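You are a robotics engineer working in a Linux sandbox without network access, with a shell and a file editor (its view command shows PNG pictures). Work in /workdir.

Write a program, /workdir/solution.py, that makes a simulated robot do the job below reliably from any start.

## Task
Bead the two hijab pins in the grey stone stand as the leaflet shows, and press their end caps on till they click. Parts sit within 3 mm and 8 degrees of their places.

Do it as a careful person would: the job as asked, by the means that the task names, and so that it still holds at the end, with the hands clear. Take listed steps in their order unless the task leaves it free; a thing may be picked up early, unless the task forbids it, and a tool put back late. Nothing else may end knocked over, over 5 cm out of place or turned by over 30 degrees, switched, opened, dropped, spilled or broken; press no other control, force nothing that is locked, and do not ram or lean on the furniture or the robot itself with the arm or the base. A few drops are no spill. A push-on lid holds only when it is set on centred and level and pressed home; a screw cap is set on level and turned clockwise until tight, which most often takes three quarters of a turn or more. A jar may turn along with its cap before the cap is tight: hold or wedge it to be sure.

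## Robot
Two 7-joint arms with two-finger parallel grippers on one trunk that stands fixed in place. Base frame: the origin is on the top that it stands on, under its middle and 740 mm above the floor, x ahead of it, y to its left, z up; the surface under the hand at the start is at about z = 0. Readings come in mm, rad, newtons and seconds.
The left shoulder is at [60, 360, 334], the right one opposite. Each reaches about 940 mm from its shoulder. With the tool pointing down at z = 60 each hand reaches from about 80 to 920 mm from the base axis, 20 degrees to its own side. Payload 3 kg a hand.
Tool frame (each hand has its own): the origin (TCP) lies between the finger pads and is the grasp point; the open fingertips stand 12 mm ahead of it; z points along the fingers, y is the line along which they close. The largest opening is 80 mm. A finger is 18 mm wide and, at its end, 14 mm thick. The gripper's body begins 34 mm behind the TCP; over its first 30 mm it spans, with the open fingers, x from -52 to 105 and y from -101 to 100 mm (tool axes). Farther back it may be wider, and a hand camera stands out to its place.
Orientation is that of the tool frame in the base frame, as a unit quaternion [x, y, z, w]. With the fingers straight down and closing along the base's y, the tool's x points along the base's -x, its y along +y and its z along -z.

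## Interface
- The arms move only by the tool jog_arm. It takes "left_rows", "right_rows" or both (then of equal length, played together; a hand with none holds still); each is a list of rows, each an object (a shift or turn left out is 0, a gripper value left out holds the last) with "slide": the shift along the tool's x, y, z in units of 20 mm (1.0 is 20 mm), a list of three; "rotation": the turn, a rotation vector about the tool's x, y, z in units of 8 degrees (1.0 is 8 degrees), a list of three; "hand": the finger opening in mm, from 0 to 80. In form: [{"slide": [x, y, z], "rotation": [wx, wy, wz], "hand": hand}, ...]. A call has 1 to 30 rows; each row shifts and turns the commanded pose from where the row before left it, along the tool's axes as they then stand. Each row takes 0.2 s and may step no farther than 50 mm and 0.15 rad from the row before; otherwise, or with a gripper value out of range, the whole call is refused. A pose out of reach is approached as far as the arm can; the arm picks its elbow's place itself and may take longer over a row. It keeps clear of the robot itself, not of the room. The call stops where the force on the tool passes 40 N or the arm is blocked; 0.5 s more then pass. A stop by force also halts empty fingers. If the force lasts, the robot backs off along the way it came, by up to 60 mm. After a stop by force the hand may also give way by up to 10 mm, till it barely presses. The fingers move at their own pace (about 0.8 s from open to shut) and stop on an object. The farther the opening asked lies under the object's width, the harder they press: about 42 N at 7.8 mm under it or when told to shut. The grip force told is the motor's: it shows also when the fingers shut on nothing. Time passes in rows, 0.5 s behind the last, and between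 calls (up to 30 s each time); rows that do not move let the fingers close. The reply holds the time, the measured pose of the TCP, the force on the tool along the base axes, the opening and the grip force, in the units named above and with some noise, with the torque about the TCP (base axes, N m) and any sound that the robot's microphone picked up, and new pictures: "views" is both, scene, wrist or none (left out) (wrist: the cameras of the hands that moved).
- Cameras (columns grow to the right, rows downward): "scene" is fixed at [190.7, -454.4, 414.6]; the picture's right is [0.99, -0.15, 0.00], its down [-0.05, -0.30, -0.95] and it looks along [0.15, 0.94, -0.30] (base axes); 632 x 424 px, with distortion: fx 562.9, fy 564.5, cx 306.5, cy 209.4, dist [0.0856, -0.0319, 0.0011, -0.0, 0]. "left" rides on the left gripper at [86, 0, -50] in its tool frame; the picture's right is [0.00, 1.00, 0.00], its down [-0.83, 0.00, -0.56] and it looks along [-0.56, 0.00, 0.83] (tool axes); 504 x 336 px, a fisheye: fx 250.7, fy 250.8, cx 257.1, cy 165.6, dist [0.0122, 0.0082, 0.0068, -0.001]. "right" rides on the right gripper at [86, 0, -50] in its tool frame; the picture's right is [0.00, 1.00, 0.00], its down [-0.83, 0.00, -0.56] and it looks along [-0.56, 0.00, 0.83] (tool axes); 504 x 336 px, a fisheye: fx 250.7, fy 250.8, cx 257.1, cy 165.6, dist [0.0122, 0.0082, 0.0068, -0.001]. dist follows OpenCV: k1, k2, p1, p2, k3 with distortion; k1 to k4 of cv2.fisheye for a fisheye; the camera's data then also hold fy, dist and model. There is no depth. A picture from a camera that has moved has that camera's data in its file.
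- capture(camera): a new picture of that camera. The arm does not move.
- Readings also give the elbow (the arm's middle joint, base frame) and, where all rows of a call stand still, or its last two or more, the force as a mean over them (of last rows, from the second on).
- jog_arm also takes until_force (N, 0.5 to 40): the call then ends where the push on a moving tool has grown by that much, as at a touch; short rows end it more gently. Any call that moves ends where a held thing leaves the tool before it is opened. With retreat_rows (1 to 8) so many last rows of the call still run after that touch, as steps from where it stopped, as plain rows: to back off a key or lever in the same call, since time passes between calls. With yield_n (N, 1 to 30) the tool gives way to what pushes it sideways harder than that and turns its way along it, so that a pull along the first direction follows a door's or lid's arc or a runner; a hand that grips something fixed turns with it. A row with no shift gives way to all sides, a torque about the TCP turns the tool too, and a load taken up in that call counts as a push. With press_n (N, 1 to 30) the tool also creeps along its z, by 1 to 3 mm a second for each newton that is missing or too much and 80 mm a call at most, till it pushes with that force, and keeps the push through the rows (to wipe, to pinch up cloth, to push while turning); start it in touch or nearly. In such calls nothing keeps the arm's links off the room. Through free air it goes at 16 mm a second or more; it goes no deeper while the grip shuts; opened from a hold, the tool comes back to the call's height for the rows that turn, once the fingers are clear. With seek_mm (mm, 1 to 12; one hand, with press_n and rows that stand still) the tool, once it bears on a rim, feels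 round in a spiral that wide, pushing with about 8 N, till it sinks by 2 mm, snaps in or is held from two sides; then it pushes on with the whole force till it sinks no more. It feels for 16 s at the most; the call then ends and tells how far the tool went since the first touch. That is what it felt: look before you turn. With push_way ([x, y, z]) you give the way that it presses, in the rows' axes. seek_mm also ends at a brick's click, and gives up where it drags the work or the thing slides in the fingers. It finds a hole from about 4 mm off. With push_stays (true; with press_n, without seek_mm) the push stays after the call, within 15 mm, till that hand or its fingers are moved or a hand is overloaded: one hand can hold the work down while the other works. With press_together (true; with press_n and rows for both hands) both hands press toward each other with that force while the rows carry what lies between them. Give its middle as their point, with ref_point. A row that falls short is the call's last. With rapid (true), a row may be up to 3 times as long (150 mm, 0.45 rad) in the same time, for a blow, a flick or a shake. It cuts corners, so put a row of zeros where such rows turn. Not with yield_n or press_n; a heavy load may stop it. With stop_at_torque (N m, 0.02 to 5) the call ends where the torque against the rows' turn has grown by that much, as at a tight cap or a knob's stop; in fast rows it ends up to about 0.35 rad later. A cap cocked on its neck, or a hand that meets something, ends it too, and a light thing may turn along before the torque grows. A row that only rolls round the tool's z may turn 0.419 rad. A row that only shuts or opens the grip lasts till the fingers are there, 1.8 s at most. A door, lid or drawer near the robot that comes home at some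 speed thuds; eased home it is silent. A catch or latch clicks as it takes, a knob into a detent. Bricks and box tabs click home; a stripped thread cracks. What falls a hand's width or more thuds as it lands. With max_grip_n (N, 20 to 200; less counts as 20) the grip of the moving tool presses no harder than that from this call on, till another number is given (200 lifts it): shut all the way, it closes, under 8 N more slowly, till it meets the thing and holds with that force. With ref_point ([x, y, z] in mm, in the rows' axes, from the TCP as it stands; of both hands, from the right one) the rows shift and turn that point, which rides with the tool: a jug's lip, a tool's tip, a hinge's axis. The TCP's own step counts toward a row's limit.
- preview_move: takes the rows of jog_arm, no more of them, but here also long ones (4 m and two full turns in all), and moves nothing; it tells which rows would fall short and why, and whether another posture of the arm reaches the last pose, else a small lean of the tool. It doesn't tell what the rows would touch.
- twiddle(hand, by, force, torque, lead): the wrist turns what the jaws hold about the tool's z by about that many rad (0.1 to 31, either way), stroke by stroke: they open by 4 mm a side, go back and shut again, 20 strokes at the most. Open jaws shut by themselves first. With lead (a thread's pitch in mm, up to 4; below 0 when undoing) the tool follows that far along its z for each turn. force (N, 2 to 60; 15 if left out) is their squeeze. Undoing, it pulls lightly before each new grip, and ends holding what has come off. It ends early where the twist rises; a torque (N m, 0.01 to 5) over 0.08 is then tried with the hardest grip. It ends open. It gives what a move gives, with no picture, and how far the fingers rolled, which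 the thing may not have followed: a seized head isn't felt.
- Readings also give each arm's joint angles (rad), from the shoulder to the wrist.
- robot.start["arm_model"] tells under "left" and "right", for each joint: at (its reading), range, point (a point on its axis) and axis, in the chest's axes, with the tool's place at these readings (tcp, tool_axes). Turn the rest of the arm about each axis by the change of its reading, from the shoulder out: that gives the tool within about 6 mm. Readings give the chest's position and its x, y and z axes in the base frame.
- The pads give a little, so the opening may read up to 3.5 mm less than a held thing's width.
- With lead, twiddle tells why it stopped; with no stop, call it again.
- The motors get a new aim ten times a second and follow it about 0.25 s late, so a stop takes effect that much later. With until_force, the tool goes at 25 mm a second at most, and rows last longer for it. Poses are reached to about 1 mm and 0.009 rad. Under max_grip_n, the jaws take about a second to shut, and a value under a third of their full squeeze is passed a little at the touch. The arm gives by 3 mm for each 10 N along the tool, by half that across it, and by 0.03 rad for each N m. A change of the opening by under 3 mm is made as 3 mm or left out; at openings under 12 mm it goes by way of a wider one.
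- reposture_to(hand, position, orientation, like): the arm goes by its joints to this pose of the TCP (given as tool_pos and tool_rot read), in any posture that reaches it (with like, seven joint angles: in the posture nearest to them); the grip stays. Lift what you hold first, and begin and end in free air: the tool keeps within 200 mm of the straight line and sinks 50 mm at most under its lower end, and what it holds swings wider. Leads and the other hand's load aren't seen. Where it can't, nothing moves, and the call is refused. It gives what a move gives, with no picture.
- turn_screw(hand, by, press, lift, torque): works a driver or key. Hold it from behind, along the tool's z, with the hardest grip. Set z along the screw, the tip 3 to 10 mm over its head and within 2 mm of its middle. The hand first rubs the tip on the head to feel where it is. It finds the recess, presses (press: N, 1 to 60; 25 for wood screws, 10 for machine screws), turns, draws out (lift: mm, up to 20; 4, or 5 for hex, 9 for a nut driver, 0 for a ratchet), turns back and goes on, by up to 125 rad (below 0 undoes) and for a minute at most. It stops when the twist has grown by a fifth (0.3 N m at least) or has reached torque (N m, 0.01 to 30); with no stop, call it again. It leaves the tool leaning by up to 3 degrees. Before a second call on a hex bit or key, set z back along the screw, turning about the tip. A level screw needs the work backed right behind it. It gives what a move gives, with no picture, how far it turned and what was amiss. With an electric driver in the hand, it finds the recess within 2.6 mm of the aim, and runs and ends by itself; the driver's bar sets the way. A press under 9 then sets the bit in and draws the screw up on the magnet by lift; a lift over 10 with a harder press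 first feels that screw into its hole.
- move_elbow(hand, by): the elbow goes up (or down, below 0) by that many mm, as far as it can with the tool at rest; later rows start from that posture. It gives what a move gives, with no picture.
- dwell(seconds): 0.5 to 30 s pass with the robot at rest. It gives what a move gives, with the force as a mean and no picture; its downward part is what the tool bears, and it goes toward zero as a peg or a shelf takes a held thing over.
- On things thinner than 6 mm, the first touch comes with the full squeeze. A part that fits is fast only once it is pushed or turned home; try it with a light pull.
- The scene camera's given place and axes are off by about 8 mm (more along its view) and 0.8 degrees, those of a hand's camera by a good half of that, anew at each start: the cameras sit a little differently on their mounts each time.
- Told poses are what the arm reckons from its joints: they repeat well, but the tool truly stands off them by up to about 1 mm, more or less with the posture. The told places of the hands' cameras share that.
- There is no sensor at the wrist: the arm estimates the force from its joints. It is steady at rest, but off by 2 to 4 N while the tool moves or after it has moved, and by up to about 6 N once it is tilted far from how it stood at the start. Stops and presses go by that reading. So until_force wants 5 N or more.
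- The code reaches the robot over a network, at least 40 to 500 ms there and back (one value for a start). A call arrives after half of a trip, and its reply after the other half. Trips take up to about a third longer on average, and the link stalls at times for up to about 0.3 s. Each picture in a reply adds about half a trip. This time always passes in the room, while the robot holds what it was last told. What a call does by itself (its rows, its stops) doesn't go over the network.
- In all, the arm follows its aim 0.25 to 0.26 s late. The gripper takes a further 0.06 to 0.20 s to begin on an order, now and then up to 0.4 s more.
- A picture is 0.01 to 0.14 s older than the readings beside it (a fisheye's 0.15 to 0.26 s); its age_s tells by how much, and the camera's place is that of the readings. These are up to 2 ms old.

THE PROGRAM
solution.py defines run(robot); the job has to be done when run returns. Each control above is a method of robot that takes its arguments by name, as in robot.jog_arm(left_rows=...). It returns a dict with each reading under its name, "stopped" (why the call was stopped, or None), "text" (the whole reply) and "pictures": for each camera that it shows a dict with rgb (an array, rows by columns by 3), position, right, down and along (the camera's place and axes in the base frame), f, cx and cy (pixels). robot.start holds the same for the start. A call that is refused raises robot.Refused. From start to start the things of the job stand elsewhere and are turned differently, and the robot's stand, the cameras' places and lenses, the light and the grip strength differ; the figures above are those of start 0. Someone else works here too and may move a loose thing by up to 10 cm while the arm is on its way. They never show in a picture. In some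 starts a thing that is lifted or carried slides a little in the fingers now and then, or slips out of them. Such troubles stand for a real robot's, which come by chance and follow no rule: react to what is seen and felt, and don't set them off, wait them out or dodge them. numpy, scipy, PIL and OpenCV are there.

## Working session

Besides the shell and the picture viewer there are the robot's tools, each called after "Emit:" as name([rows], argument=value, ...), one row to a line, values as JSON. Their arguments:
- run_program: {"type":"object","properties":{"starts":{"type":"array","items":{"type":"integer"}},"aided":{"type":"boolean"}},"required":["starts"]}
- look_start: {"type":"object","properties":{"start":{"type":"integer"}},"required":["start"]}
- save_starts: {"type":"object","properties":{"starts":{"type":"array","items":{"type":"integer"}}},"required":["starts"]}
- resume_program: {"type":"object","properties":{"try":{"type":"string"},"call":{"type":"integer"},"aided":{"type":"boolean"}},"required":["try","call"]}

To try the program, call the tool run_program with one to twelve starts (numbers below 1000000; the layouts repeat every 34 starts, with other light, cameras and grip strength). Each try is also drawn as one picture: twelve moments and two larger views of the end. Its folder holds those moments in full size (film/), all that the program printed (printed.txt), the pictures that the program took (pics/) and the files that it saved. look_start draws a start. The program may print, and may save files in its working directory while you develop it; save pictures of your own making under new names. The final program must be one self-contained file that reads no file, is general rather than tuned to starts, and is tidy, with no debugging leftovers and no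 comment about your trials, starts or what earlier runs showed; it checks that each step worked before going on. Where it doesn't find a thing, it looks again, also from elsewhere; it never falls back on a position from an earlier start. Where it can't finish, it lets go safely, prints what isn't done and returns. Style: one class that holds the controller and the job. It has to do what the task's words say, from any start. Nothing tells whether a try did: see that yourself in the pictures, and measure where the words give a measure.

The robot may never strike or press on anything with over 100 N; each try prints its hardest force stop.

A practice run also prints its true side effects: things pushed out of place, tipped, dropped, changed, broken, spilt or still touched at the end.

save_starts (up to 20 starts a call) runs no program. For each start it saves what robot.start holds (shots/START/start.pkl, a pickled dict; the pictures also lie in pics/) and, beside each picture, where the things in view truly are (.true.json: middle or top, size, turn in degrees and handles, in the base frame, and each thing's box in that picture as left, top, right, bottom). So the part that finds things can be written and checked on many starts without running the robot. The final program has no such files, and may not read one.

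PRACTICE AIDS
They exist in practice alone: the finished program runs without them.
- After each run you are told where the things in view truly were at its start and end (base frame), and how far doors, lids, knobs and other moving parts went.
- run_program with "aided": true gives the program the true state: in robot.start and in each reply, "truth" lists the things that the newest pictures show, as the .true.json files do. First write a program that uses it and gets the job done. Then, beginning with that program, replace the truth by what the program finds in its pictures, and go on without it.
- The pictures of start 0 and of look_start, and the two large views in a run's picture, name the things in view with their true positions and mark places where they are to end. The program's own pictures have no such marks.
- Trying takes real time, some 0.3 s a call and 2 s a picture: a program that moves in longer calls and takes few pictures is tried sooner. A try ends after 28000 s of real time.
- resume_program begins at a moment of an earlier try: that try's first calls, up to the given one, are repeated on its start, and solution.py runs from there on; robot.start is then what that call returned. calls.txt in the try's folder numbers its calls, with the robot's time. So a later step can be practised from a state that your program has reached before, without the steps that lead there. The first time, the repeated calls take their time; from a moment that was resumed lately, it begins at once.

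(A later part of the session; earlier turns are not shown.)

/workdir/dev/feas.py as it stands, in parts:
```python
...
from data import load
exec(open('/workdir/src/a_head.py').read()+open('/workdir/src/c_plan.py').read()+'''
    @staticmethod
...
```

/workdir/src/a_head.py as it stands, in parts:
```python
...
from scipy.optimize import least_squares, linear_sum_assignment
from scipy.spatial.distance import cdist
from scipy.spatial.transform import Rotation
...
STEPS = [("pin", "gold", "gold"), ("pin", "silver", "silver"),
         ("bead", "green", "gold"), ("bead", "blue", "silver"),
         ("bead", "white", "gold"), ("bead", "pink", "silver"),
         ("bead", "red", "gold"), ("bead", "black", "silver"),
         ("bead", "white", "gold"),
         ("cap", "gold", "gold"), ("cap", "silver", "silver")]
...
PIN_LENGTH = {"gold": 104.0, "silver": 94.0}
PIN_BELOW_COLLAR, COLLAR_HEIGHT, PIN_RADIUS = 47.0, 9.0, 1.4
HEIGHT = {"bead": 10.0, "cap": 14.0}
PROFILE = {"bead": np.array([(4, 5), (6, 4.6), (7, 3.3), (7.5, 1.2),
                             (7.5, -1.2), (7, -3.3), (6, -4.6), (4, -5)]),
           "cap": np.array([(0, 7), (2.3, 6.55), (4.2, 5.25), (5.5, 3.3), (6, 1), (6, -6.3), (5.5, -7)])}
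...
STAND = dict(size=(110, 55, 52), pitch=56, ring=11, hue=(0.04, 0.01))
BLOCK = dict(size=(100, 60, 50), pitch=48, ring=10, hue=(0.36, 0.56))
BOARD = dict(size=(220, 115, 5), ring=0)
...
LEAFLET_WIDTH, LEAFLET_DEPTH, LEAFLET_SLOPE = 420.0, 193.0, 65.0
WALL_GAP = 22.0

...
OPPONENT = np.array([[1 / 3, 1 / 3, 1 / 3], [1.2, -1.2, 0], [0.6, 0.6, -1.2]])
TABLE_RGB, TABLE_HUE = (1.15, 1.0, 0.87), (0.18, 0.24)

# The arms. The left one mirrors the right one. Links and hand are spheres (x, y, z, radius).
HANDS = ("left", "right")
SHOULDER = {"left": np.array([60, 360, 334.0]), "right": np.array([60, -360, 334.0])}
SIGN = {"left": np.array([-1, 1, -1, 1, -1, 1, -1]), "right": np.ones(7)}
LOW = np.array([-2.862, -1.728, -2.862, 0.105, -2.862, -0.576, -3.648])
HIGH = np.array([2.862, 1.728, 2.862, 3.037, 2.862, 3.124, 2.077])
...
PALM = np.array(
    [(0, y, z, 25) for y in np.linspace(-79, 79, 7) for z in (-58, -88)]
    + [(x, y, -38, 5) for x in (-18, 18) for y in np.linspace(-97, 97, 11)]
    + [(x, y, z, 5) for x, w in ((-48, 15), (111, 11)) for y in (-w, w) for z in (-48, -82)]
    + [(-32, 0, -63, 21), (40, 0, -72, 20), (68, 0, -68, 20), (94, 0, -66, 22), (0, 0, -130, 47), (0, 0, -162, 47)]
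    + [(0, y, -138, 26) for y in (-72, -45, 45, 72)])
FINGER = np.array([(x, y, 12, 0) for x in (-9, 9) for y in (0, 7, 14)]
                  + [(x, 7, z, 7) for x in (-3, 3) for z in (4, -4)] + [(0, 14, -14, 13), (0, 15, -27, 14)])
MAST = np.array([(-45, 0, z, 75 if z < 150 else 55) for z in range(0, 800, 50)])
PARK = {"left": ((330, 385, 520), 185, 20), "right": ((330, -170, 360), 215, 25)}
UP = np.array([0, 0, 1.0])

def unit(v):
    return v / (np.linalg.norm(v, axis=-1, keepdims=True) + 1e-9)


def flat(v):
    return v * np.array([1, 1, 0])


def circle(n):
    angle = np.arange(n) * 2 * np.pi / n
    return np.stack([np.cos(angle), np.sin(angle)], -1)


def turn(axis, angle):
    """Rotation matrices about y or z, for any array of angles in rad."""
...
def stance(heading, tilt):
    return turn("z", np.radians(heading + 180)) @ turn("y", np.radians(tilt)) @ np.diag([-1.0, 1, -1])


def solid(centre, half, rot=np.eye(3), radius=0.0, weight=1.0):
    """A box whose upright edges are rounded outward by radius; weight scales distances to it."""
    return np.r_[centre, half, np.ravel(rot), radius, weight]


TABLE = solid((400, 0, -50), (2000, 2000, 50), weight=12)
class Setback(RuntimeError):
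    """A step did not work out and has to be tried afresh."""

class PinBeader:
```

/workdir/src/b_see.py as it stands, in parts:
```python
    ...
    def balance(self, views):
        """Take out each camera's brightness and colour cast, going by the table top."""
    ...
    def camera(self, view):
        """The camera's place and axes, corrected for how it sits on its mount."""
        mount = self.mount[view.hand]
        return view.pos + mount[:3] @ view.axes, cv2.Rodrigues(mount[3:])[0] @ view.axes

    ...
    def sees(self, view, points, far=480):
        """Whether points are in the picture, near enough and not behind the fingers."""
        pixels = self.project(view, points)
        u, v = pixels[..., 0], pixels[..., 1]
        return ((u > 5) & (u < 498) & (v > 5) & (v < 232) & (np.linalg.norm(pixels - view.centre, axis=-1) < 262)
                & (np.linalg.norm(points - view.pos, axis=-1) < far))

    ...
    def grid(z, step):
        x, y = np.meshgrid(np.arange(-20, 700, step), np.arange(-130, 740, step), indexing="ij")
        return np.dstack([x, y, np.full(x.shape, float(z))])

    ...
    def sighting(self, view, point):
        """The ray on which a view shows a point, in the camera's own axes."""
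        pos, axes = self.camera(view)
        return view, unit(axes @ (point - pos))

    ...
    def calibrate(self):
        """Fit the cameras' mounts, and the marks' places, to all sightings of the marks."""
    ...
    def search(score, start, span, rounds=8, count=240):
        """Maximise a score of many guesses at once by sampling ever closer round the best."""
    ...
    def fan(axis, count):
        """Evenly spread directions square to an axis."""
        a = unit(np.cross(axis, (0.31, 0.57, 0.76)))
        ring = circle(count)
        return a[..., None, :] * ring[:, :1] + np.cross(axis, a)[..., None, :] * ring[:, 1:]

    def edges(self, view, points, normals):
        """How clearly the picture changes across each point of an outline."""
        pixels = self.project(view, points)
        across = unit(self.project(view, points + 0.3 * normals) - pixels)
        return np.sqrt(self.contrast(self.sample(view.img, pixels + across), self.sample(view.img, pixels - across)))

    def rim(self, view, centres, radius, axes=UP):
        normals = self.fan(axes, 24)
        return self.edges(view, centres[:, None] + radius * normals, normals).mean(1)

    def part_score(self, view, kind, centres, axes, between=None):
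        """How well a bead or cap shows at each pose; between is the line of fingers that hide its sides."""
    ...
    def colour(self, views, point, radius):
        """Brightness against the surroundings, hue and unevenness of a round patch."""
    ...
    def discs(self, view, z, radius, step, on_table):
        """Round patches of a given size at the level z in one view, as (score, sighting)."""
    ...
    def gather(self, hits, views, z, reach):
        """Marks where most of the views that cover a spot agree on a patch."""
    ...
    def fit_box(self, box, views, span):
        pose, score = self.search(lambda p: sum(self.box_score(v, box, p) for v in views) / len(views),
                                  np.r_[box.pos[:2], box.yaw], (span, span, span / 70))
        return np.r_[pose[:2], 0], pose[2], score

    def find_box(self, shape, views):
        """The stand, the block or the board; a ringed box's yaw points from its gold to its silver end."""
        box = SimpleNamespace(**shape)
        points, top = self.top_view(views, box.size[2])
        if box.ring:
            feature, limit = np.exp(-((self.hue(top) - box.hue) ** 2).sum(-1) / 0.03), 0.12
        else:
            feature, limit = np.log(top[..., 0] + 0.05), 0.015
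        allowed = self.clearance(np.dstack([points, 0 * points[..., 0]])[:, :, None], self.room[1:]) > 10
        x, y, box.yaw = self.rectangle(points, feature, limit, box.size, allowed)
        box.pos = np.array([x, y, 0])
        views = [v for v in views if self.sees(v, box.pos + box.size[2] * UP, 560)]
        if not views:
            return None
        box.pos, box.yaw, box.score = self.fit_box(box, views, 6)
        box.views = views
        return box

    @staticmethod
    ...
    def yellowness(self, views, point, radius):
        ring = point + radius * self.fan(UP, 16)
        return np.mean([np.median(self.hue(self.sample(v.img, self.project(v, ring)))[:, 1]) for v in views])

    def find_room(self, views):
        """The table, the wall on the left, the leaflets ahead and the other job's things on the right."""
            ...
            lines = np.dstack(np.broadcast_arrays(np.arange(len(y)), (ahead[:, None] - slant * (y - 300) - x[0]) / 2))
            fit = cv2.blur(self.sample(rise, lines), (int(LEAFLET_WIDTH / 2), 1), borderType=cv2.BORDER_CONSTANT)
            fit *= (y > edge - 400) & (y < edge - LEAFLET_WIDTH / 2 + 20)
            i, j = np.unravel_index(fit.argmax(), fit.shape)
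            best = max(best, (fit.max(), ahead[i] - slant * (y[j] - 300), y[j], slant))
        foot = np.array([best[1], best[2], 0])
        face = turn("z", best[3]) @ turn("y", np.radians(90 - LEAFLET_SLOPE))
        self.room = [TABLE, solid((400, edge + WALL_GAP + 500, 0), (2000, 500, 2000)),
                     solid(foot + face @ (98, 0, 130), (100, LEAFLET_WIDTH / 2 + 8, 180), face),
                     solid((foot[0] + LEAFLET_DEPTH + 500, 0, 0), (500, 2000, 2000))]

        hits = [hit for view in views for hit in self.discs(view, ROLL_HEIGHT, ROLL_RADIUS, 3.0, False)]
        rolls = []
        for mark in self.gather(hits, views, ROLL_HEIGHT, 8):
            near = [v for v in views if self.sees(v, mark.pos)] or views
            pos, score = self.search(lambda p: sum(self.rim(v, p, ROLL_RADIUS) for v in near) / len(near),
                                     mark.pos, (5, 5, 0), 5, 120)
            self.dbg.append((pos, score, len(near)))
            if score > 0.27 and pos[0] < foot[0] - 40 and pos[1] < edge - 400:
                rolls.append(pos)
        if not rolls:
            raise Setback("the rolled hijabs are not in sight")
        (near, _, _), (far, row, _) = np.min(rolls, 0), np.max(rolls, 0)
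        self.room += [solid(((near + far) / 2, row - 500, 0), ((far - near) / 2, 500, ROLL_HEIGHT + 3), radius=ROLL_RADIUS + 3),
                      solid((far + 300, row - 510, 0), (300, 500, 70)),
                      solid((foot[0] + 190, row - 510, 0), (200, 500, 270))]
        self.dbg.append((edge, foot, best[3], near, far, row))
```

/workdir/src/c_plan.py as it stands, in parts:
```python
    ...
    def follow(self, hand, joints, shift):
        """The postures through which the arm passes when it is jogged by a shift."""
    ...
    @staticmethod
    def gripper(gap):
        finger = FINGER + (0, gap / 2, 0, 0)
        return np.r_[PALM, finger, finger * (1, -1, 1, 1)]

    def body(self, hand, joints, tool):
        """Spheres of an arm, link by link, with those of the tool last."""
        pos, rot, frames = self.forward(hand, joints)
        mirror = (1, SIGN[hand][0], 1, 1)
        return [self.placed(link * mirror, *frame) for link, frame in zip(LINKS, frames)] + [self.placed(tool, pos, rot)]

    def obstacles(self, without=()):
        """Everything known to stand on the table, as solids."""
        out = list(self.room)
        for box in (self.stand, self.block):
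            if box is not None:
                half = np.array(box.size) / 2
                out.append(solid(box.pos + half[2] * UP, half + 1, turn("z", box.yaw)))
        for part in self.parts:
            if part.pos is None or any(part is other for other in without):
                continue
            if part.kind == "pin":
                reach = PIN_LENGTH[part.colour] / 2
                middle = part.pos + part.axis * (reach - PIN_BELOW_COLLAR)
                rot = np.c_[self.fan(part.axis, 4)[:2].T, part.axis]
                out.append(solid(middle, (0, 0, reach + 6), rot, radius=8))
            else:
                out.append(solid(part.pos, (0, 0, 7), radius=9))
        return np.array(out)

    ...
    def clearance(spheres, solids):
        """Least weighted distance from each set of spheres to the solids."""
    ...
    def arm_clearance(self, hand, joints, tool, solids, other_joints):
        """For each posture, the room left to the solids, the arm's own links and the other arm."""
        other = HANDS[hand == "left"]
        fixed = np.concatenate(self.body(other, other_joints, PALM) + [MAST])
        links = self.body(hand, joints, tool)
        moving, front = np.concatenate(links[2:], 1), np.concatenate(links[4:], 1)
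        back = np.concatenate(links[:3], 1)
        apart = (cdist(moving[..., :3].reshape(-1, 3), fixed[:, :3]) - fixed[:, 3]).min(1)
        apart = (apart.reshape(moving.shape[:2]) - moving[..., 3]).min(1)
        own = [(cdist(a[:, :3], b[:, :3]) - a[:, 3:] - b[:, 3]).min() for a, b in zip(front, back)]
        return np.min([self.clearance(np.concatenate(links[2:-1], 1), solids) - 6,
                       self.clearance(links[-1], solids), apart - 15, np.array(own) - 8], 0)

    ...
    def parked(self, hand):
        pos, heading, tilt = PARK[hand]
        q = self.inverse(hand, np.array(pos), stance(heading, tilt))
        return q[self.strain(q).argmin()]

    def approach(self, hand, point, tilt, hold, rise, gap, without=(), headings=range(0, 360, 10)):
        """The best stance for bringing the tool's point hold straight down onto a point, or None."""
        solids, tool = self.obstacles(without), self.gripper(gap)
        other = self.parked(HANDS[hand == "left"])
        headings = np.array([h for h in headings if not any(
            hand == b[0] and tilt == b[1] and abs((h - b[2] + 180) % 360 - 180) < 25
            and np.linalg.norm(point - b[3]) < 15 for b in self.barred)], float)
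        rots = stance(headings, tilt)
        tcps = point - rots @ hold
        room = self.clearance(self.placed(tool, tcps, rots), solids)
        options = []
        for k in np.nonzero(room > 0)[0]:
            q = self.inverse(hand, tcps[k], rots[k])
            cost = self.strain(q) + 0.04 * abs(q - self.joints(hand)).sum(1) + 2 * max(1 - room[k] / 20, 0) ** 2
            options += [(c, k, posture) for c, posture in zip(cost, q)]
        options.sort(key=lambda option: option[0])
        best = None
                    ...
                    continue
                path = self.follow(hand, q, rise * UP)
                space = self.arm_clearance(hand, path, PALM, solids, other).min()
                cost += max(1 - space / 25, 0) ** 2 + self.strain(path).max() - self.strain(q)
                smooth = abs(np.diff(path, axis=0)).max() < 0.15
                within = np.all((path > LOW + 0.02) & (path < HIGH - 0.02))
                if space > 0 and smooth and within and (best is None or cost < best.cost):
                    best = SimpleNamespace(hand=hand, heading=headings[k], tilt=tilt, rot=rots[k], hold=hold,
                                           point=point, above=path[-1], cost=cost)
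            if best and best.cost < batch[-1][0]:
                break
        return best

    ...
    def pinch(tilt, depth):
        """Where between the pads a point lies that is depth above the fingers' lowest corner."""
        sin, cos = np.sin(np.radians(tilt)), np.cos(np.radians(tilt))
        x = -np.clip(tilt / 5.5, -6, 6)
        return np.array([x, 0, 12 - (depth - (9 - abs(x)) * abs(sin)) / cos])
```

```bash
cd /workdir; python3 - <<'E'
import re
def sub(f,a,b):
    s=open(f).read(); assert a in s,(f,a); open(f,'w').write(s.replace(a,b))
H='src/a_head.py';B='src/b_see.py';C='src/c_plan.py'
sub(H,'WALL_GAP = 22.0','WALL_GAP = 19.0')
sub(H,'''TABLE_RGB, TABLE_HUE = (1.15, 1.0, 0.87), (0.18, 0.24)
''','''TABLE_RGB, TABLE_HUE = (1.15, 1.0, 0.87), (0.18, 0.24)
# How each part looks: log brightness against its surroundings, hue, unevenness.
LOOKS = {"green": (-0.32, -0.60, 0.11, 0.11), "white": (0.53, 0.08, 0.12, 0.07), "red": (-0.27, 1.12, 0.55, 0.10),
         "blue": (-0.19, -0.19, -0.71, 0.09), "pink": (0.29, 0.50, 0.18, 0.09), "black": (-0.77, 0.10, 0.10, 0.13),
         "gold": (-0.35, 0.51, 1.06, 0.34), "silver": (-0.02, 0.11, 0.14, 0.32)}
''')
sub(H,'''UP = np.array''','''# Where the hands look over the table from: (x, y, z) and heading, the cameras facing down.
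LOOKOUTS = {"left": [((290, 400, 240), 195), ((440, 410, 230), 215), ((550, 370, 240), 165),
                     ((540, 170, 240), 190), ((390, 190, 230), 135), ((230, 170, 230), 150)],
            "right": [((300, 40, 230), 215), ((470, 30, 230), 265), ((450, 220, 230), 200), ((260, 230, 230), 255)]}
CAMERA_POS, CAMERA_AXIS = np.array([86, 0, -50.0]), np.array([-0.56, 0, 0.83])
OPEN = 24.0
UP = np.array''')
sub(H,'''class PinBeader:
''','''class PinBeader:
    """The two arms, what they have seen of the table, and the job."""

    def __init__(self, robot):
        self.robot, self.state = robot, robot.start
        self.mount = {hand: np.zeros(6) for hand in HANDS}
        self.gain = {hand: np.ones(3) for hand in HANDS}
        self.marks, self.barred, self.tuned = [], [], set()
        self.room = [TABLE, solid((500, 0, 0), (350, 2000, 130)), solid((0, 1045, 0), (2000, 500, 2000))]
        self.stand = self.block = self.board = self.held = None
        self.parts = [SimpleNamespace(kind=kind, colour=colour, metal=metal, pos=None, axis=UP, last_seen=None,
                                      views=[], box=None, done=False) for kind, colour, metal in STEPS]
        self.pins = {part.metal: part for part in self.parts if part.kind == "pin"}

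''')
sub(B,"face @ (98, 0, 130)","face @ (96, 0, 130)")
sub(B,'''            self.dbg.append((pos, score, len(near)))
            if score > 0.27 and pos[0] < foot[0] - 40 and pos[1] < edge - 400:
                rolls.append(pos)
        if not rolls:
            raise Setback("the rolled hijabs are not in sight")
        (near, _, _), (far, row, _) = np.min(rolls, 0), np.max(rolls, 0)
''','''            if pos[0] < foot[0] - 40 and pos[1] < edge - 400:
                rolls.append((pos[0], pos[1], score if len(near) > 2 else 0.8 * score))
        plain = [roll for roll in rolls if roll[2] > 0.31]
        if not plain:
            raise Setback("the rolled hijabs are not in sight")
        far, row, _ = np.max(plain, 0)
        near = min(roll[0] for roll in rolls if roll[2] > 0.31 or (roll[2] > 0.17 and abs(roll[1] - row) < 8))
''')
sub(B,"        self.dbg.append((edge, foot, best[3], near, far, row))\n","")
sub(B,'''        box.views = views
        return box
''','''        if box.ring:
            lift, radius = (0, 8.5) if shape is STAND else (6, 3.5)
            gold, silver = (self.yellowness(views, self.seat(box, metal) + lift * UP, radius) for metal in PIN_LENGTH)
            box.yaw += np.pi * (gold < silver)
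        return box if box.score > (0.5 if box.ring else 0.15) else None
''')
sub(C,'''        fixed = np.concatenate(self.body(other, other_joints, PALM) + [MAST])
''','''        base, *rest = self.body(other, other_joints, PALM)
        fixed = np.r_[base, np.concatenate(rest + [MAST]) + (0, 0, 0, 14)]
''')
sub(C,"        back = np.concatenate(links[:3], 1)\n","        back = np.concatenate([links[0], np.concatenate(links[1:3], 1) + (0, 0, 0, 8)], 1)\n")
sub(C,"apart - 15, np.array(own) - 8], 0)","apart, own], 0)")
sub(C,"def approach(self, hand, point, tilt, hold, rise, gap, without=(), headings=range(0, 360, 10)):","def approach(self, hand, point, tilt, hold, rise, gaps=(OPEN,), without=(), headings=range(0, 360, 10)):")
sub(C,"solids, tool = self.obstacles(without), self.gripper(gap)","solids, tool = self.obstacles(without), self.gripper(*gaps)")
sub(C,'''    def gripper(gap):
        finger = FINGER + (0, gap / 2, 0, 0)
''','''    def gripper(*gaps):
        finger = np.concatenate([FINGER + (0, gap / 2, 0, 0) for gap in gaps])
''')
sub(C,"point=point, above=path[-1], cost=cost)","point=point, rise=rise, gap=max(gaps), above=path[-1], cost=cost)")
sub(C,'''        rots = stance(headings, tilt)
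''','''        rots = stance(headings, tilt)
''')
sub(C,"        out = list(self.room)\n","""        out = list(self.room)
        if self.board is not None:
            out.append(solid(self.board.pos, np.array(self.board.size) * (0.5, 0.5, 1), turn("z", self.board.yaw), 1, 12))
""")
sub(H,"from scipy.spatial.distance","from scipy.sparse.csgraph import dijkstra\nfrom scipy.spatial.distance")
E
cat > src/d_move.py <<'E'
    def load(self, hand):
        """Spheres of the hand as it is now, with what it carries."""
        tool = self.gripper(self.gap(hand))
        if self.held is None or self.held.hand != hand:
            return tool
        reach = np.linspace(-PIN_BELOW_COLLAR, 50, 9) if self.held.part.kind == "pin" else np.zeros(1)
        return np.r_[tool, np.c_[self.held.pos + np.outer(reach, self.held.axis), np.full(len(reach), 8)]]

    def route(self, hand, goal):
        """Postures that lead clear of everything to a goal, joined by straight lines in joint space."""
        start, tool, other = self.joints(hand), self.load(hand), self.joints(HANDS[hand == "left"])
        solids = self.obstacles([self.held.part] if self.held else [])
        solids[:, 16] = 1

        def room(q):
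            return self.arm_clearance(hand, q, tool, solids, other)

        ends = np.array([start, goal])
        given = room(ends) - 1.5

        def free(a, b):
            q = np.linspace(a, b, int(abs(b - a).max() / 0.025) + 2)
            return np.all(room(q) >= np.minimum(14, (given + 20 * cdist(q, ends)).min(1)))

        if free(start, goal):
            return ends
        rng = np.random.default_rng(len(self.barred))
        anchors = np.array([start, goal, self.parked(hand)])
        extra = np.concatenate(
            [self.follow(hand, q, shift)[3::4] for q in ends for shift in (190 * UP, (110, 0, 110), (0, -110, 110))]
            + [rng.dirichlet((1, 1, 0.6), 70) @ anchors + 0.25 * rng.normal(size=(70, 7)), anchors[2:]])
        extra = extra[np.all((extra > LOW + 0.05) & (extra < HIGH - 0.05), 1)]
        nodes = np.r_[ends, extra[room(extra) > 5]]
        tools = self.forward(hand, nodes)[0]
        length = cdist(nodes, nodes) + cdist(tools, tools) / 150 + 0.3
        length[0, 1] = length[1, 0] = np.inf
        cleared = set()
        for _ in range(250):
            before = dijkstra(length, indices=1, return_predecessors=True)[1]
            if before[0] < 0:
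                break
            path = [0]
            while path[-1] != 1:
                path.append(before[path[-1]])
            for a, b in zip(path, path[1:]):
                if (a, b) not in cleared and not free(nodes[a], nodes[b]):
                    length[a, b] = length[b, a] = np.inf
                    break
                cleared.add((a, b))
            else:
                return nodes[path]
        raise Setback(f"no clear way for the {hand} arm")

    # ------------------------------------------------------------------ moving

    def joints(self, hand):
        return np.array(self.state[f"{hand}_joint angles"])

    def pose(self, hand):
        return np.array(self.state[f"{hand}_tool_pos"]), Rotation.from_quat(self.state[f"{hand}_tool_rot"]).as_matrix()

    def gap(self, hand):
        return self.state[f"{hand}_finger_gap"]

    def check_grip(self):
        """Notice a part that has left the fingers."""
        held = self.held
        if held and (self.gap(held.hand) < held.gap / 2 or "left the" in (self.state["stopped"] or "")):
            self.held, held.part.pos, held.part.box = None, None, None
            held.part.last_seen = flat(self.pose(held.hand)[0])
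            raise Setback(f"the {held.part.colour} {held.part.kind} slipped from the fingers")

    def travel(self, hand, goal):
        """Take an arm to a posture, with the other arm out of the way."""
        other = HANDS[hand == "left"]
        rest = self.parked(other)
        if np.linalg.norm(self.forward(other, rest)[0] - self.pose(other)[0]) > 30:
            self.swing(other, rest)
        self.swing(hand, goal)

    def swing(self, hand, goal):
        path = self.route(hand, goal)
        for a, b in zip(path, path[1:]):
            for q in np.linspace(a, b, int(abs(b - a).max() / 1.1) + 2)[1:]:
                pos, rot, _ = self.forward(hand, q)
                try:
                    self.state = self.robot.reposture_to(hand=hand, position=pos.tolist(), like=q.tolist(),
                                                         orientation=Rotation.from_matrix(rot).as_quat().tolist())
                except self.robot.Refused as refusal:
                    raise Setback(f"the {hand} arm refused a move: {refusal}")
                self.check_grip()
                if self.state["stopped"] or abs(self.joints(hand) - q).max() > 0.3:
                    raise Setback(f"the {hand} arm did not get through: {self.state['stopped']}")

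    def jog(self, hand, pos, rot, step=30.0, touch=None):
        """Move in a straight line. With touch (N) it may end early, and tells whether it did."""
        here, now = self.pose(hand)
        twist = Rotation.from_matrix(now.T @ rot).as_rotvec()
        count = int(min(max(np.linalg.norm(pos - here) / step, np.linalg.norm(twist) / 0.1), 29)) + 1
        rows = [{"slide": ((pos - here) @ now @ Rotation.from_rotvec(twist * k / count).as_matrix() / count / 20).tolist(),
                 "rotation": (np.degrees(twist) / count / 8).tolist()} for k in range(count)]
        self.state = self.robot.jog_arm(**{f"{hand}_rows": rows}, **({"until_force": touch} if touch else {}))
        self.check_grip()
        if touch and self.state["stopped"]:
            return True
        if self.state["stopped"] or np.linalg.norm(self.pose(hand)[0] - pos) > 5:
            raise Setback(f"the {hand} hand fell short: {self.state['stopped']}")
        return False

    def settle(self, hand, pos, rot, within):
        """Creep onto a pose until the joints' friction leaves no more than a given error."""
        for _ in range(6):
            if np.linalg.norm(self.pose(hand)[0] - pos) <= within:
                break
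            self.jog(hand, pos, rot)

    def can_shift(self, hand, shift):
        path = self.follow(hand, self.joints(hand), shift)
        room = self.arm_clearance(hand, path, self.load(hand), self.obstacles([self.held.part] if self.held else []),
                                  self.joints(HANDS[hand == "left"]))
        return np.all((path[1:] > LOW + 0.015) & (path[1:] < HIGH - 0.015)) and room.min() > min(room[0] - 1, 3)

    def fingers(self, hand, gap):
        if gap == 0 or abs(self.gap(hand) - gap) > 2:
            self.state = self.robot.jog_arm(**{f"{hand}_rows": [{"hand": float(gap)}]})

    def hover(self, plan):
        """Go to the top of a planned approach."""
        if self.held is None:
            self.fingers(plan.hand, plan.gap)
        try:
            self.travel(plan.hand, plan.above)
        except Setback:
            self.bar(plan)
            raise

    def bar(self, plan):
        self.barred.append((plan.hand, plan.tilt, plan.heading, plan.point))

    def two_looks(self, hand):
        """Pictures from a little to either side of where the hand is."""
        pos, rot = self.pose(hand)
        views = []
        for side in (1, -1):
            for shift in (side * 22 * rot[:, 1], side * 10 * rot[:, 1], 0 * UP):
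                if self.can_shift(hand, pos + shift - self.pose(hand)[0]):
                    self.jog(hand, pos + shift, rot)
                    break
            views.append(self.look(hand))
        return views

    def look_at(self, point, distance, hands, count):
        """Pictures of a point from a few different sides."""
        hold = CAMERA_POS + distance * CAMERA_AXIS
        for hand in hands:
            views, headings = [], np.arange(0, 360, 15)
            for tilt in (30, 15, 40, 25, 5):
                plan = self.approach(hand, point, tilt, hold, 5, headings=headings)
                if plan and len(views) < count:
                    self.hover(plan)
                    views.append(self.look(hand))
                    headings = headings[abs((headings - plan.heading + 180) % 360 - 180) > 35]
            if views:
                return views
        return []

E
cat > src/e_know.py <<'E'
    # ------------------------------------------------------------------ knowing where things are

    def survey(self, variant=0):
        """Look over the whole table with both hands and take stock."""
        views = []
        for hand, lookouts in LOOKOUTS.items():
            for pos, heading in lookouts:
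                pos = np.array(pos) + (-45 * (variant % 2), 25 * (variant % 3), 15 * (variant // 2))
                plan = self.approach(hand, pos, 30, 0 * UP, 1, (80,), headings=heading + np.arange(-20, 21, 10) - 25 * variant)
                if plan:
                    self.hover(plan)
                    views.append(self.look(hand))
        if not self.marks:
            self.balance(views)
        hits = [hit for view in views for hit in self.discs(view, 7, 7, 1.6, True)]
        if not self.marks:
            for reach in (13, 6):
                self.marks = [mark for mark in self.gather(hits, views, 7, reach) if len(mark.sightings) > 3]
                self.calibrate()
            self.marks = []
        self.find_room(views)
        self.board = self.find_box(BOARD, views) or self.board
        self.take_box("stand", self.find_box(STAND, views))
        self.take_box("block", self.find_box(BLOCK, views))
        self.identify(hits, views)
        self.calibrate()

    def take_box(self, name, box):
        """Adopt a box as found; the pins in it, and what is on them, go with it."""
        if box is None:
            raise Setback(f"the {name} is not in sight")
        old = getattr(self, name)
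        if old is not None and name == "block" and any(pin.box != name for pin in self.pins.values()):
            box.yaw += np.pi * (np.cos(box.yaw - old.yaw) < 0) * all(pin.box != name for pin in self.pins.values())
        setattr(self, name, box)
        for part in self.parts:
            if old is None and name == "block" and part.kind == "pin":
                part.box = name
            if part.box == name:
                part.pos = self.seat(box, part.metal) + (0 if part.kind == "pin" else part.pos[2] - box.size[2]) * UP

    def note_rings(self, box, views):
        """Add a box's rings, as these views show them, to the marks that calibrate the cameras."""
        for metal in PIN_LENGTH:
            centre = self.seat(box, metal)
            mark = next((m for m in self.marks if np.linalg.norm(m.pos - centre) < 4), None)
            if mark is None:
                mark = SimpleNamespace(pos=centre, height=box.size[2] + RING_RISE, doubt=0.3, blur=0.3, sightings=[])
                self.marks.append(mark)
            for view in views:
                if self.sees(view, centre + 12 * self.fan(UP, 4), 400).all():
                    found, score = self.search(lambda p: self.rim(view, p, box.ring), centre, (5, 5, 0))
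                    if score > 0.33:
                        mark.sightings.append(self.sighting(view, found))

    def tune(self, hand):
        """Before a hand's first fine work, calibrate its camera close up on the boxes' rings."""
        if hand in self.tuned:
            return
        for box in (self.stand, self.block):
            self.note_rings(box, self.look_at(box.pos + box.size[2] * UP, 175, [hand], 2))
        self.calibrate()
        self.tuned.add(hand)

    def unlikeness(self, part, look):
        expected = np.array(LOOKS[part.colour])
        hue = 0.07 + 0.13 * np.hypot(*expected[1:3])
        return (((look - expected) / (0.25, hue, hue, 0.11)) ** 2).sum()

    def identify(self, hits, views):
        """Match the patches seen on the table to the loose beads and caps."""
        solids = np.r_[self.obstacles(self.parts)[1:], [solid(flat(s), (0, 0, 99), radius=78) for s in SHOULDER.values()]]
        found = []
        for mark in self.gather(hits, views, 7, 6):
            if self.clearance(np.r_[mark.pos[:2], 14, 0][None], solids) < 4:
                continue
            near = sorted((view for view, _ in mark.sightings), key=lambda v: np.linalg.norm(v.pos - mark.pos))[:4]
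            fits = {kind: self.search(lambda p: sum(self.part_score(v, kind, p, UP + 0 * p) for v in near) / len(near),
                                      mark.pos, (3, 3, 4), 5, 96) for kind in HEIGHT}
            pos, score = max(fits.values(), key=lambda fit: fit[1])
            found.append(SimpleNamespace(fits=fits, pos=pos, score=score, views=near, look=self.colour(near, pos, 4.6)))
        found = [a for a in found if not any(b.score > a.score and np.linalg.norm(a.pos - b.pos) < 11 for b in found)]
        loose = [p for p in self.parts if p.kind != "pin" and not p.done and not (self.held and self.held.part is p)]
        cost = np.full((len(loose), len(found) + len(loose)), 14.0)
        for i, part in enumerate(loose):
            known = part.pos is not None
            for j, patch in enumerate(found):
                cost[i, j] = (self.unlikeness(part, patch.look) + 80 * max(0.36 - patch.score, 0)
                              + 3 * (known and np.linalg.norm(patch.pos - part.pos) > 10))
            if known and sum(self.sees(view, part.pos, 400) for view in views) < 2:
                cost[i, len(found):] = 1
        for i, j in zip(*linear_sum_assignment(cost)):
            part = loose[i]
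            if j < len(found):
                pos = found[j].fits[part.kind][0]
                if part.pos is None or np.linalg.norm(pos - part.pos) > 5:
                    part.pos, part.axis, part.views = self.resting(part, pos, UP), UP, found[j].views
                    part.last_seen = part.pos
                    self.note_part(part, found[j].views)
            elif cost[i, j] > 1:
                part.pos = None

    def note_part(self, part, views):
        """Add a part that stands on the table or the board to the calibration marks."""
        mark = SimpleNamespace(pos=part.pos, height=part.pos[2], doubt=1.0, blur=0.5, sightings=[])
        for view in views:
            found, _ = self.search(lambda p: self.part_score(view, part.kind, p, UP + 0 * p), part.pos, (3, 3, 0), 5, 96)
            mark.sightings.append(self.sighting(view, found))
        self.marks.append(mark)

    def level(self, point):
        """The height of the table, or the board, at a point."""
        if self.board is None:
            return 0.0
        inside = abs((point - self.board.pos) @ turn("z", self.board.yaw))[:2] < np.array(self.board.size[:2]) / 2
        return float(self.board.size[2] * inside.all())

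    @staticmethod
    def underside(kind, axis):
        """How far a bead or cap reaches below its middle."""
        return (PROFILE[kind] @ (np.hypot(*axis[:2]), -axis[2])).max()

    def resting(self, part, pos, axis):
        """A measured place, with the height that the part must have there unless it is propped up."""
        lowest = self.underside(part.kind, axis)
        if 0.2 < abs(axis[2]) < 0.97:
            return flat(pos) + max(pos[2], lowest) * UP
        return flat(pos) + (self.level(pos) + lowest) * UP

    @staticmethod
    def leaning(lean):
        """Unit axes that lean from upright by vectors whose length is the angle."""
        angle = np.linalg.norm(lean, axis=-1, keepdims=True)
        return np.concatenate([np.sinc(angle / np.pi) * lean, np.cos(angle)], -1)

    def inspect(self, part, views):
        """Measure a loose bead or cap close up; False if it is not where it was."""
        if not all(self.sees(view, part.pos) for view in views):
            views = [view for view in views if self.sees(view, part.pos)] or views

        def score(p, among):
            return sum(self.part_score(view, part.kind, p[:, :3], self.leaning(p[:, 3:])) for view in among) / len(among)

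        start = np.r_[part.pos, 0, 0]
        upright, clarity = self.search(lambda p: score(p, views), start, (6, 6, 0, 0, 0))
        look = self.colour(views, upright[:3], 4.6)
        if clarity < 0.24 or self.unlikeness(part, look) > 25:
            return False
        among = views + part.views[:2]
        sweep = 1.7 if part.kind == "bead" else 3.0
        level, plain = self.search(lambda p: score(p, among), upright, (2, 2, 3, 0, 0))
        askew, better = self.search(lambda p: score(p, among), upright, (3, 3, 3, sweep, sweep), 12, 360)
        axis = self.leaning(askew[3:])
        if part.kind == "bead" and axis[2] < 0:
            axis = -axis
        if better > plain + 0.025 and axis[2] < 0.95:
            part.pos, part.axis = self.resting(part, askew[:3], axis), axis
        else:
            start = np.r_[self.resting(part, level[:3], UP), 0, 0]
            part.pos, part.axis = self.search(lambda p: score(p, views), start, (3, 3, 0, 0, 0))[0][:3], UP
        part.last_seen = part.pos
        return True

    def hunt(self, part, hand):
        """Find a bead or cap again: round where it was last seen, then all over the table."""
        if part.last_seen is not None:
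            views = self.look_at(flat(part.last_seen), 290, [hand, HANDS[hand == "left"]], 3)
            self.identify([hit for view in views for hit in self.discs(view, 7, 7, 1.6, True)], views)
        for variant in range(1, 4):
            if part.pos is None:
                self.survey(variant)
        if part.pos is None:
            raise Setback(f"the {part.colour} {part.kind} is not to be found")

    def confirm_box(self, name, views):
        """Make sure that a box still is where it was; if it is not, find it again."""
        box = getattr(self, name)
        pos, yaw, score = self.fit_box(box, views, 4)
        if score < 0.5 * box.score:
            if self.held:
                self.put_aside()
            self.survey()
            raise Setback(f"the {name} has been moved")
        return SimpleNamespace(**{**vars(box), "pos": pos, "yaw": yaw})

    def find_tip(self, pin, views, near, bare):
        """The top of an upright pin whose last stretch, bare mm long, is in sight, and how clearly it shows."""
        depths = np.linspace(PIN_RADIUS, min(bare - 1.5, 25), 6)
        angles = np.radians([-60, -30, 0, 30, 60])

        def score(tips):
            total = 0
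            for view in views:
                sight = unit(tips - self.camera(view)[0])
                side = unit(np.cross(sight, UP))[:, None]
                over = np.cross(side, sight[:, None])
                normals = np.concatenate([side.repeat(6, 1), -side.repeat(6, 1),
                                          over * np.cos(angles)[:, None] + side * np.sin(angles)[:, None]], 1)
                axis = tips[:, None] - np.r_[depths, depths, [PIN_RADIUS] * 5][:, None] * UP
                total = total + self.edges(view, axis + PIN_RADIUS * normals, normals).mean(1)
            return total / len(views)

        return self.search(score, near + (PIN_LENGTH[pin.colour] - PIN_BELOW_COLLAR) * UP, (2.5, 2.5, 0))

    def in_hand(self, views):
        """Where in the tool's frame the held bead or cap shows, its axis there, and how clearly."""
        held = self.held
        pos, rot = self.pose(held.hand)
        ahead = unit(flat(rot[:, 0]))

        def placed(p):
            return held.pos + (np.outer(p[:, 0], ahead) + np.outer(p[:, 1], rot[:, 1])) @ rot, \\
                turn("y", p[:, 2]) @ held.axis

        def score(p):
            centres, axes = placed(p)
            return sum(self.part_score(view, held.part.kind, pos + view.pos - views[-1].pos + centres @ rot.T,
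                                       axes @ rot.T, rot[:, 1]) for view in views) / len(views)

        best, clarity = self.search(score, np.zeros(3), (5, 1.5, 0.3), 10)
        centres, axes = placed(best[None])
        return centres[0], axes[0], clarity

E
sed -i 's/rot, \\\\$/rot, \\/' src/e_know.py; sed -i 's/^WALL_GAP = 19.0/WALL_GAP, RING_RISE = 19.0, 0.0/' src/a_head.py
cat > src/f_job.py <<'E'
    # ------------------------------------------------------------------ handling

    def grasp(self, part, plan, point, width):
        """Come down on a point, close on the part, make sure of it and lift it."""
        hand, target = plan.hand, point - plan.rot @ plan.hold
        try:
            self.jog(hand, target + plan.rise * UP, plan.rot)
            self.jog(hand, target + 14 * UP, plan.rot)
            self.settle(hand, target + 14 * UP, plan.rot, 0.8)
            if self.jog(hand, target, plan.rot, 3, touch=7) and self.pose(hand)[0][2] > target[2] + 1.5:
                raise Setback(f"the fingers met something over the {part.colour} {part.kind}")
            self.fingers(hand, 0)
            if not width - 3.5 < self.gap(hand) < width + 1.5 or self.gap(hand) < 1:
                raise Setback(f"the fingers did not close on the {part.colour} {part.kind}")
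        except Setback:
            self.bar(plan)
            self.fingers(hand, plan.gap)
            raise
        pos, rot = self.pose(hand)
        self.held = SimpleNamespace(part=part, hand=hand, gap=self.gap(hand), tilt=plan.tilt,
                                    pos=(part.pos - pos) @ rot * (1, 0, 1), axis=part.axis @ rot)
        part.box = None
        self.jog(hand, pos + plan.rise * UP, plan.rot, 15)

    def release(self, plan):
        self.held = None
        self.fingers(plan.hand, OPEN)
        pos, rot = self.pose(plan.hand)
        self.jog(plan.hand, flat(pos) + (plan.point - plan.rot @ plan.hold + plan.rise)[2] * UP, rot, 15)

    def pick(self, part, plan):
        """Pick up a bead or cap; False if a close look calls for a new plan."""
        self.tune(plan.hand)
        self.hover(plan)
        pos, axis = part.pos, part.axis
        if not self.inspect(part, self.two_looks(plan.hand)):
            part.pos = None
            return False
        if np.linalg.norm(part.pos - pos) > 3.5 or abs(part.axis @ axis) < 0.93:
            return False
        self.grasp(part, plan, part.pos, 2 * PROFILE[part.kind][:, 0].max())
        return True

    def pick_plan(self, part, hand, tilt, sweep=0.0, **options):
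        depth = min(self.underside(part.kind, part.axis) - 1.3, 5.2)
        gaps = (80, 50, 15) if sweep else (OPEN,)
        return self.approach(hand, part.pos, tilt, self.pinch(tilt, depth) + (0, sweep, 0), 42, gaps, [part], **options)

    def fitting_plan(self, part, hand, tilt):
        """How a hand would bring a bead or cap down its pin."""
        pin = self.pins[part.metal]
        tip = PIN_LENGTH[pin.colour] - PIN_BELOW_COLLAR
        height = max(self.stack(pin) + HEIGHT[part.kind] / 2, tip - 22)
        hold = self.pinch(tilt, min(HEIGHT[part.kind] / 2 - 1.3, 5.2))
        return self.approach(hand, pin.pos + height * UP, tilt, hold, tip + 36 - height,
                             without=[p for p in self.parts if p.metal == part.metal and (p.done or p is part)])

    def stack(self, pin):
        """How far over the stand a pin's collar and beads reach."""
        return COLLAR_HEIGHT + sum(HEIGHT["bead"] for p in self.parts if p.kind == "bead" and p.done and p.metal == pin.metal)

    def free_spots(self, part):
        """Open places on the table, the roomiest first."""
        spots = self.grid(0, 30)[8:18, 6:20].reshape(-1, 3)
        solids = self.obstacles([part])[1:]
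        solids[:, 16] = np.where(solids[:, 5] < 10, 2.5, 1)
        room = self.clearance(np.c_[spots, 0 * spots[:, 0]][:, None], np.r_[solids, [
            solid(flat(s), (0, 0, 99), radius=150) for s in SHOULDER.values()]])
        order = np.argsort(np.linalg.norm(spots - (370, 250, 0), axis=1) / 8 - np.minimum(room, 110))
        return [spots[k] for k in order if room[k] > 35]

    def set_down_plan(self, part, hand, tilt, hold, axis, fittings=()):
        """Where to put a part down so that one of the fitting hands can take it from there."""
        corners = stance(0, tilt)[2] @ (FINGER[:6, :3] - hold).T
        height = max(self.underside(part.kind, axis), 1.2 - corners.min())
        for spot in self.free_spots(part)[:12:2]:
            plan = self.approach(hand, spot + height * UP, tilt, hold, 42, without=[part])
            if plan and (not fittings or any(self.approach(f.hand, spot + 5 * UP, f.tilt, self.pinch(f.tilt, 3.7), 42,
                                                           without=[part]) for f in fittings[:3])):
                return plan
        return None

    def set_down(self, plan):
        part = self.held.part
        self.hover(plan)
        target = plan.point - plan.rot @ plan.hold
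        self.jog(plan.hand, target + 12 * UP, plan.rot)
        self.jog(plan.hand, target, plan.rot, 2, touch=6)
        part.pos, part.axis, part.views = self.resting(part, plan.point, UP), UP, []
        part.last_seen = part.pos
        self.release(plan)

    def put_aside(self):
        """Put down the bead or cap in hand."""
        held = self.held
        plan = self.set_down_plan(held.part, held.hand, held.tilt, held.pos, stance(0, held.tilt) @ held.axis)
        if plan is None:
            raise Setback("there is no room to put a part down")
        self.set_down(plan)

    def relay(self, part, fittings):
        """Carry a part that lies askew, or out of the fitting hand's reach, to an open place and stand it up."""
        lean = np.degrees(np.arctan2(part.axis[1], part.axis[0]))
        askew = part.axis[2] < 0.95
        along = {"headings": lean + np.array([0, -10, 10, -20, 20, 180, 170, 190, 160, 200])} if askew else {}
        for sweeps, options in (((0,), along), ((0,), {}), ((-29, 29), {})):
            picks = []
            for hand in HANDS:
                for tilt in (-27, -20, -10, 0, 10, 25, 35, 45, 50):
                    for plan in filter(None, (self.pick_plan(part, hand, tilt, s, **options) for s in sweeps)):
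                        held = part.axis @ plan.rot
                        plan.later = min(range(-20, 46, 5), key=lambda t: abs(t - 20) / 4000 - (stance(0, t) @ held)[2])
                        plan.axis = stance(0, plan.later) @ held
                        picks.append((plan.cost + 12 * (1 - plan.axis[2]) + abs(tilt - 20) / 50, len(picks), plan))
            for _, _, plan in sorted(picks):
                put = self.set_down_plan(part, plan.hand, plan.later, plan.hold * (1, 0, 1), plan.axis, fittings)
                if put:
                    if self.pick(part, plan):
                        self.set_down(put)
                    return
        self.barred.clear()
        raise Setback(f"no hand can get at the {part.colour} {part.kind}")

    def fetch(self, part):
        """Get a bead or cap into a hand that can fit it; returns how that hand will do so."""
        hand = "left"
        for _ in range(8):
            if part.pos is None:
                self.hunt(part, hand)
            fittings = [plan for hand in HANDS for tilt in (15, 25, 35, 45) if (plan := self.fitting_plan(part, hand, tilt))]
            for plan in fittings:
                plan.cost += abs(plan.tilt - 30) / 25 + 0.5 * (plan.hand not in self.tuned)
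            fittings.sort(key=lambda plan: plan.cost)
            if not fittings:
                self.barred.clear()
                raise Setback(f"no hand can get at the {part.metal} pin")
            best = None
            for fitting in fittings if part.axis[2] > 0.95 else ():
                if fitting.cost < fittings[0].cost + 1.5 and (best is None or fitting.cost < best[0]):
                    pick = self.pick_plan(part, fitting.hand, fitting.tilt)
                    if pick and (best is None or pick.cost + fitting.cost < best[0]):
                        best = (pick.cost + fitting.cost, pick, fitting)
            if best is None:
                self.relay(part, fittings)
            else:
                hand = best[1].hand
                if self.pick(part, best[1]):
                    return best[2]
        raise Setback(f"the {part.colour} {part.kind} could not be picked up")

    # ------------------------------------------------------------------ the job

    def lower_onto(self, plan, mouth, target, offsets, depth):
        """Lower the held part until its mouth (tool frame) is depth below a target, feeling round if it is stopped."""
        hand = plan.hand
        ahead, side = unit(flat(plan.rot[:, 0])), plan.rot[:, 1]
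        for forward, sideways in offsets:
            aim = target + forward * ahead + sideways * side
            over = aim - plan.rot @ mouth + 3 * UP
            self.jog(hand, flat(over) + self.pose(hand)[0][2] * UP, plan.rot)
            self.jog(hand, over, plan.rot, 12)
            for _ in range(6):
                pos, rot = self.pose(hand)
                miss = flat(aim - pos - rot @ mouth)
                if np.linalg.norm(miss) < 0.25:
                    break
                self.jog(hand, pos + miss, rot)
            pos, rot = self.pose(hand)
            self.jog(hand, pos - (3 + depth) * UP, rot, 2, touch=5)
            if self.pose(hand)[0][2] < over[2] - 3 - 0.55 * depth:
                return
            self.jog(hand, flat(self.pose(hand)[0]) + (over[2] + 2) * UP, rot)
        self.jog(hand, self.pose(hand)[0] + 15 * UP, plan.rot)
        raise Setback(f"the {self.held.part.colour} {self.held.part.kind} did not go on")

    def seat_pin(self, pin):
        """Move a pin from the block to its seat in the stand."""
        grip = (PIN_LENGTH[pin.colour] - PIN_BELOW_COLLAR - 19) * UP
        best = None
        for tilt in (25, 15, 35, 0, 45, -15, 60):
            for hand in HANDS:
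                cost = abs(tilt - 25) / 25 + 0.5 * (hand not in self.tuned)
                if best and cost > best[0]:
                    continue
                take = self.approach(hand, pin.pos + grip, tilt, 0 * UP, 64, without=[pin])
                put = take and self.approach(hand, self.seat(self.stand, pin.metal) + grip, tilt, 0 * UP, 66, without=[pin])
                if put and (best is None or cost + take.cost + put.cost < best[0]):
                    best = (cost + take.cost + put.cost, take, put)
        if best is None:
            self.barred.clear()
            raise Setback(f"no hand can move the {pin.colour} pin")
        _, take, put = best
        hand = take.hand
        self.tune(hand)
        self.hover(take)
        views = self.two_looks(hand)
        tip, _ = self.find_tip(pin, views, self.seat(self.confirm_box("block", views), pin.metal), 30)
        pin.pos = flat(tip) + pin.pos[2] * UP
        self.grasp(pin, take, pin.pos + grip, 2 * PIN_RADIUS)

        self.hover(put)
        seat = self.seat(self.confirm_box("stand", self.two_looks(hand)), pin.metal)
        point = self.held.pos - PIN_BELOW_COLLAR * self.held.axis
        self.lower_onto(put, point, seat, [(0, 0), *3 * circle(6), *6 * circle(10)], 12)
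        pos, rot = self.pose(hand)
        home = pos[2] + seat[2] - (pos + rot @ self.held.pos)[2]
        self.jog(hand, flat(pos) + (home + 6) * UP, rot, 5, touch=8)
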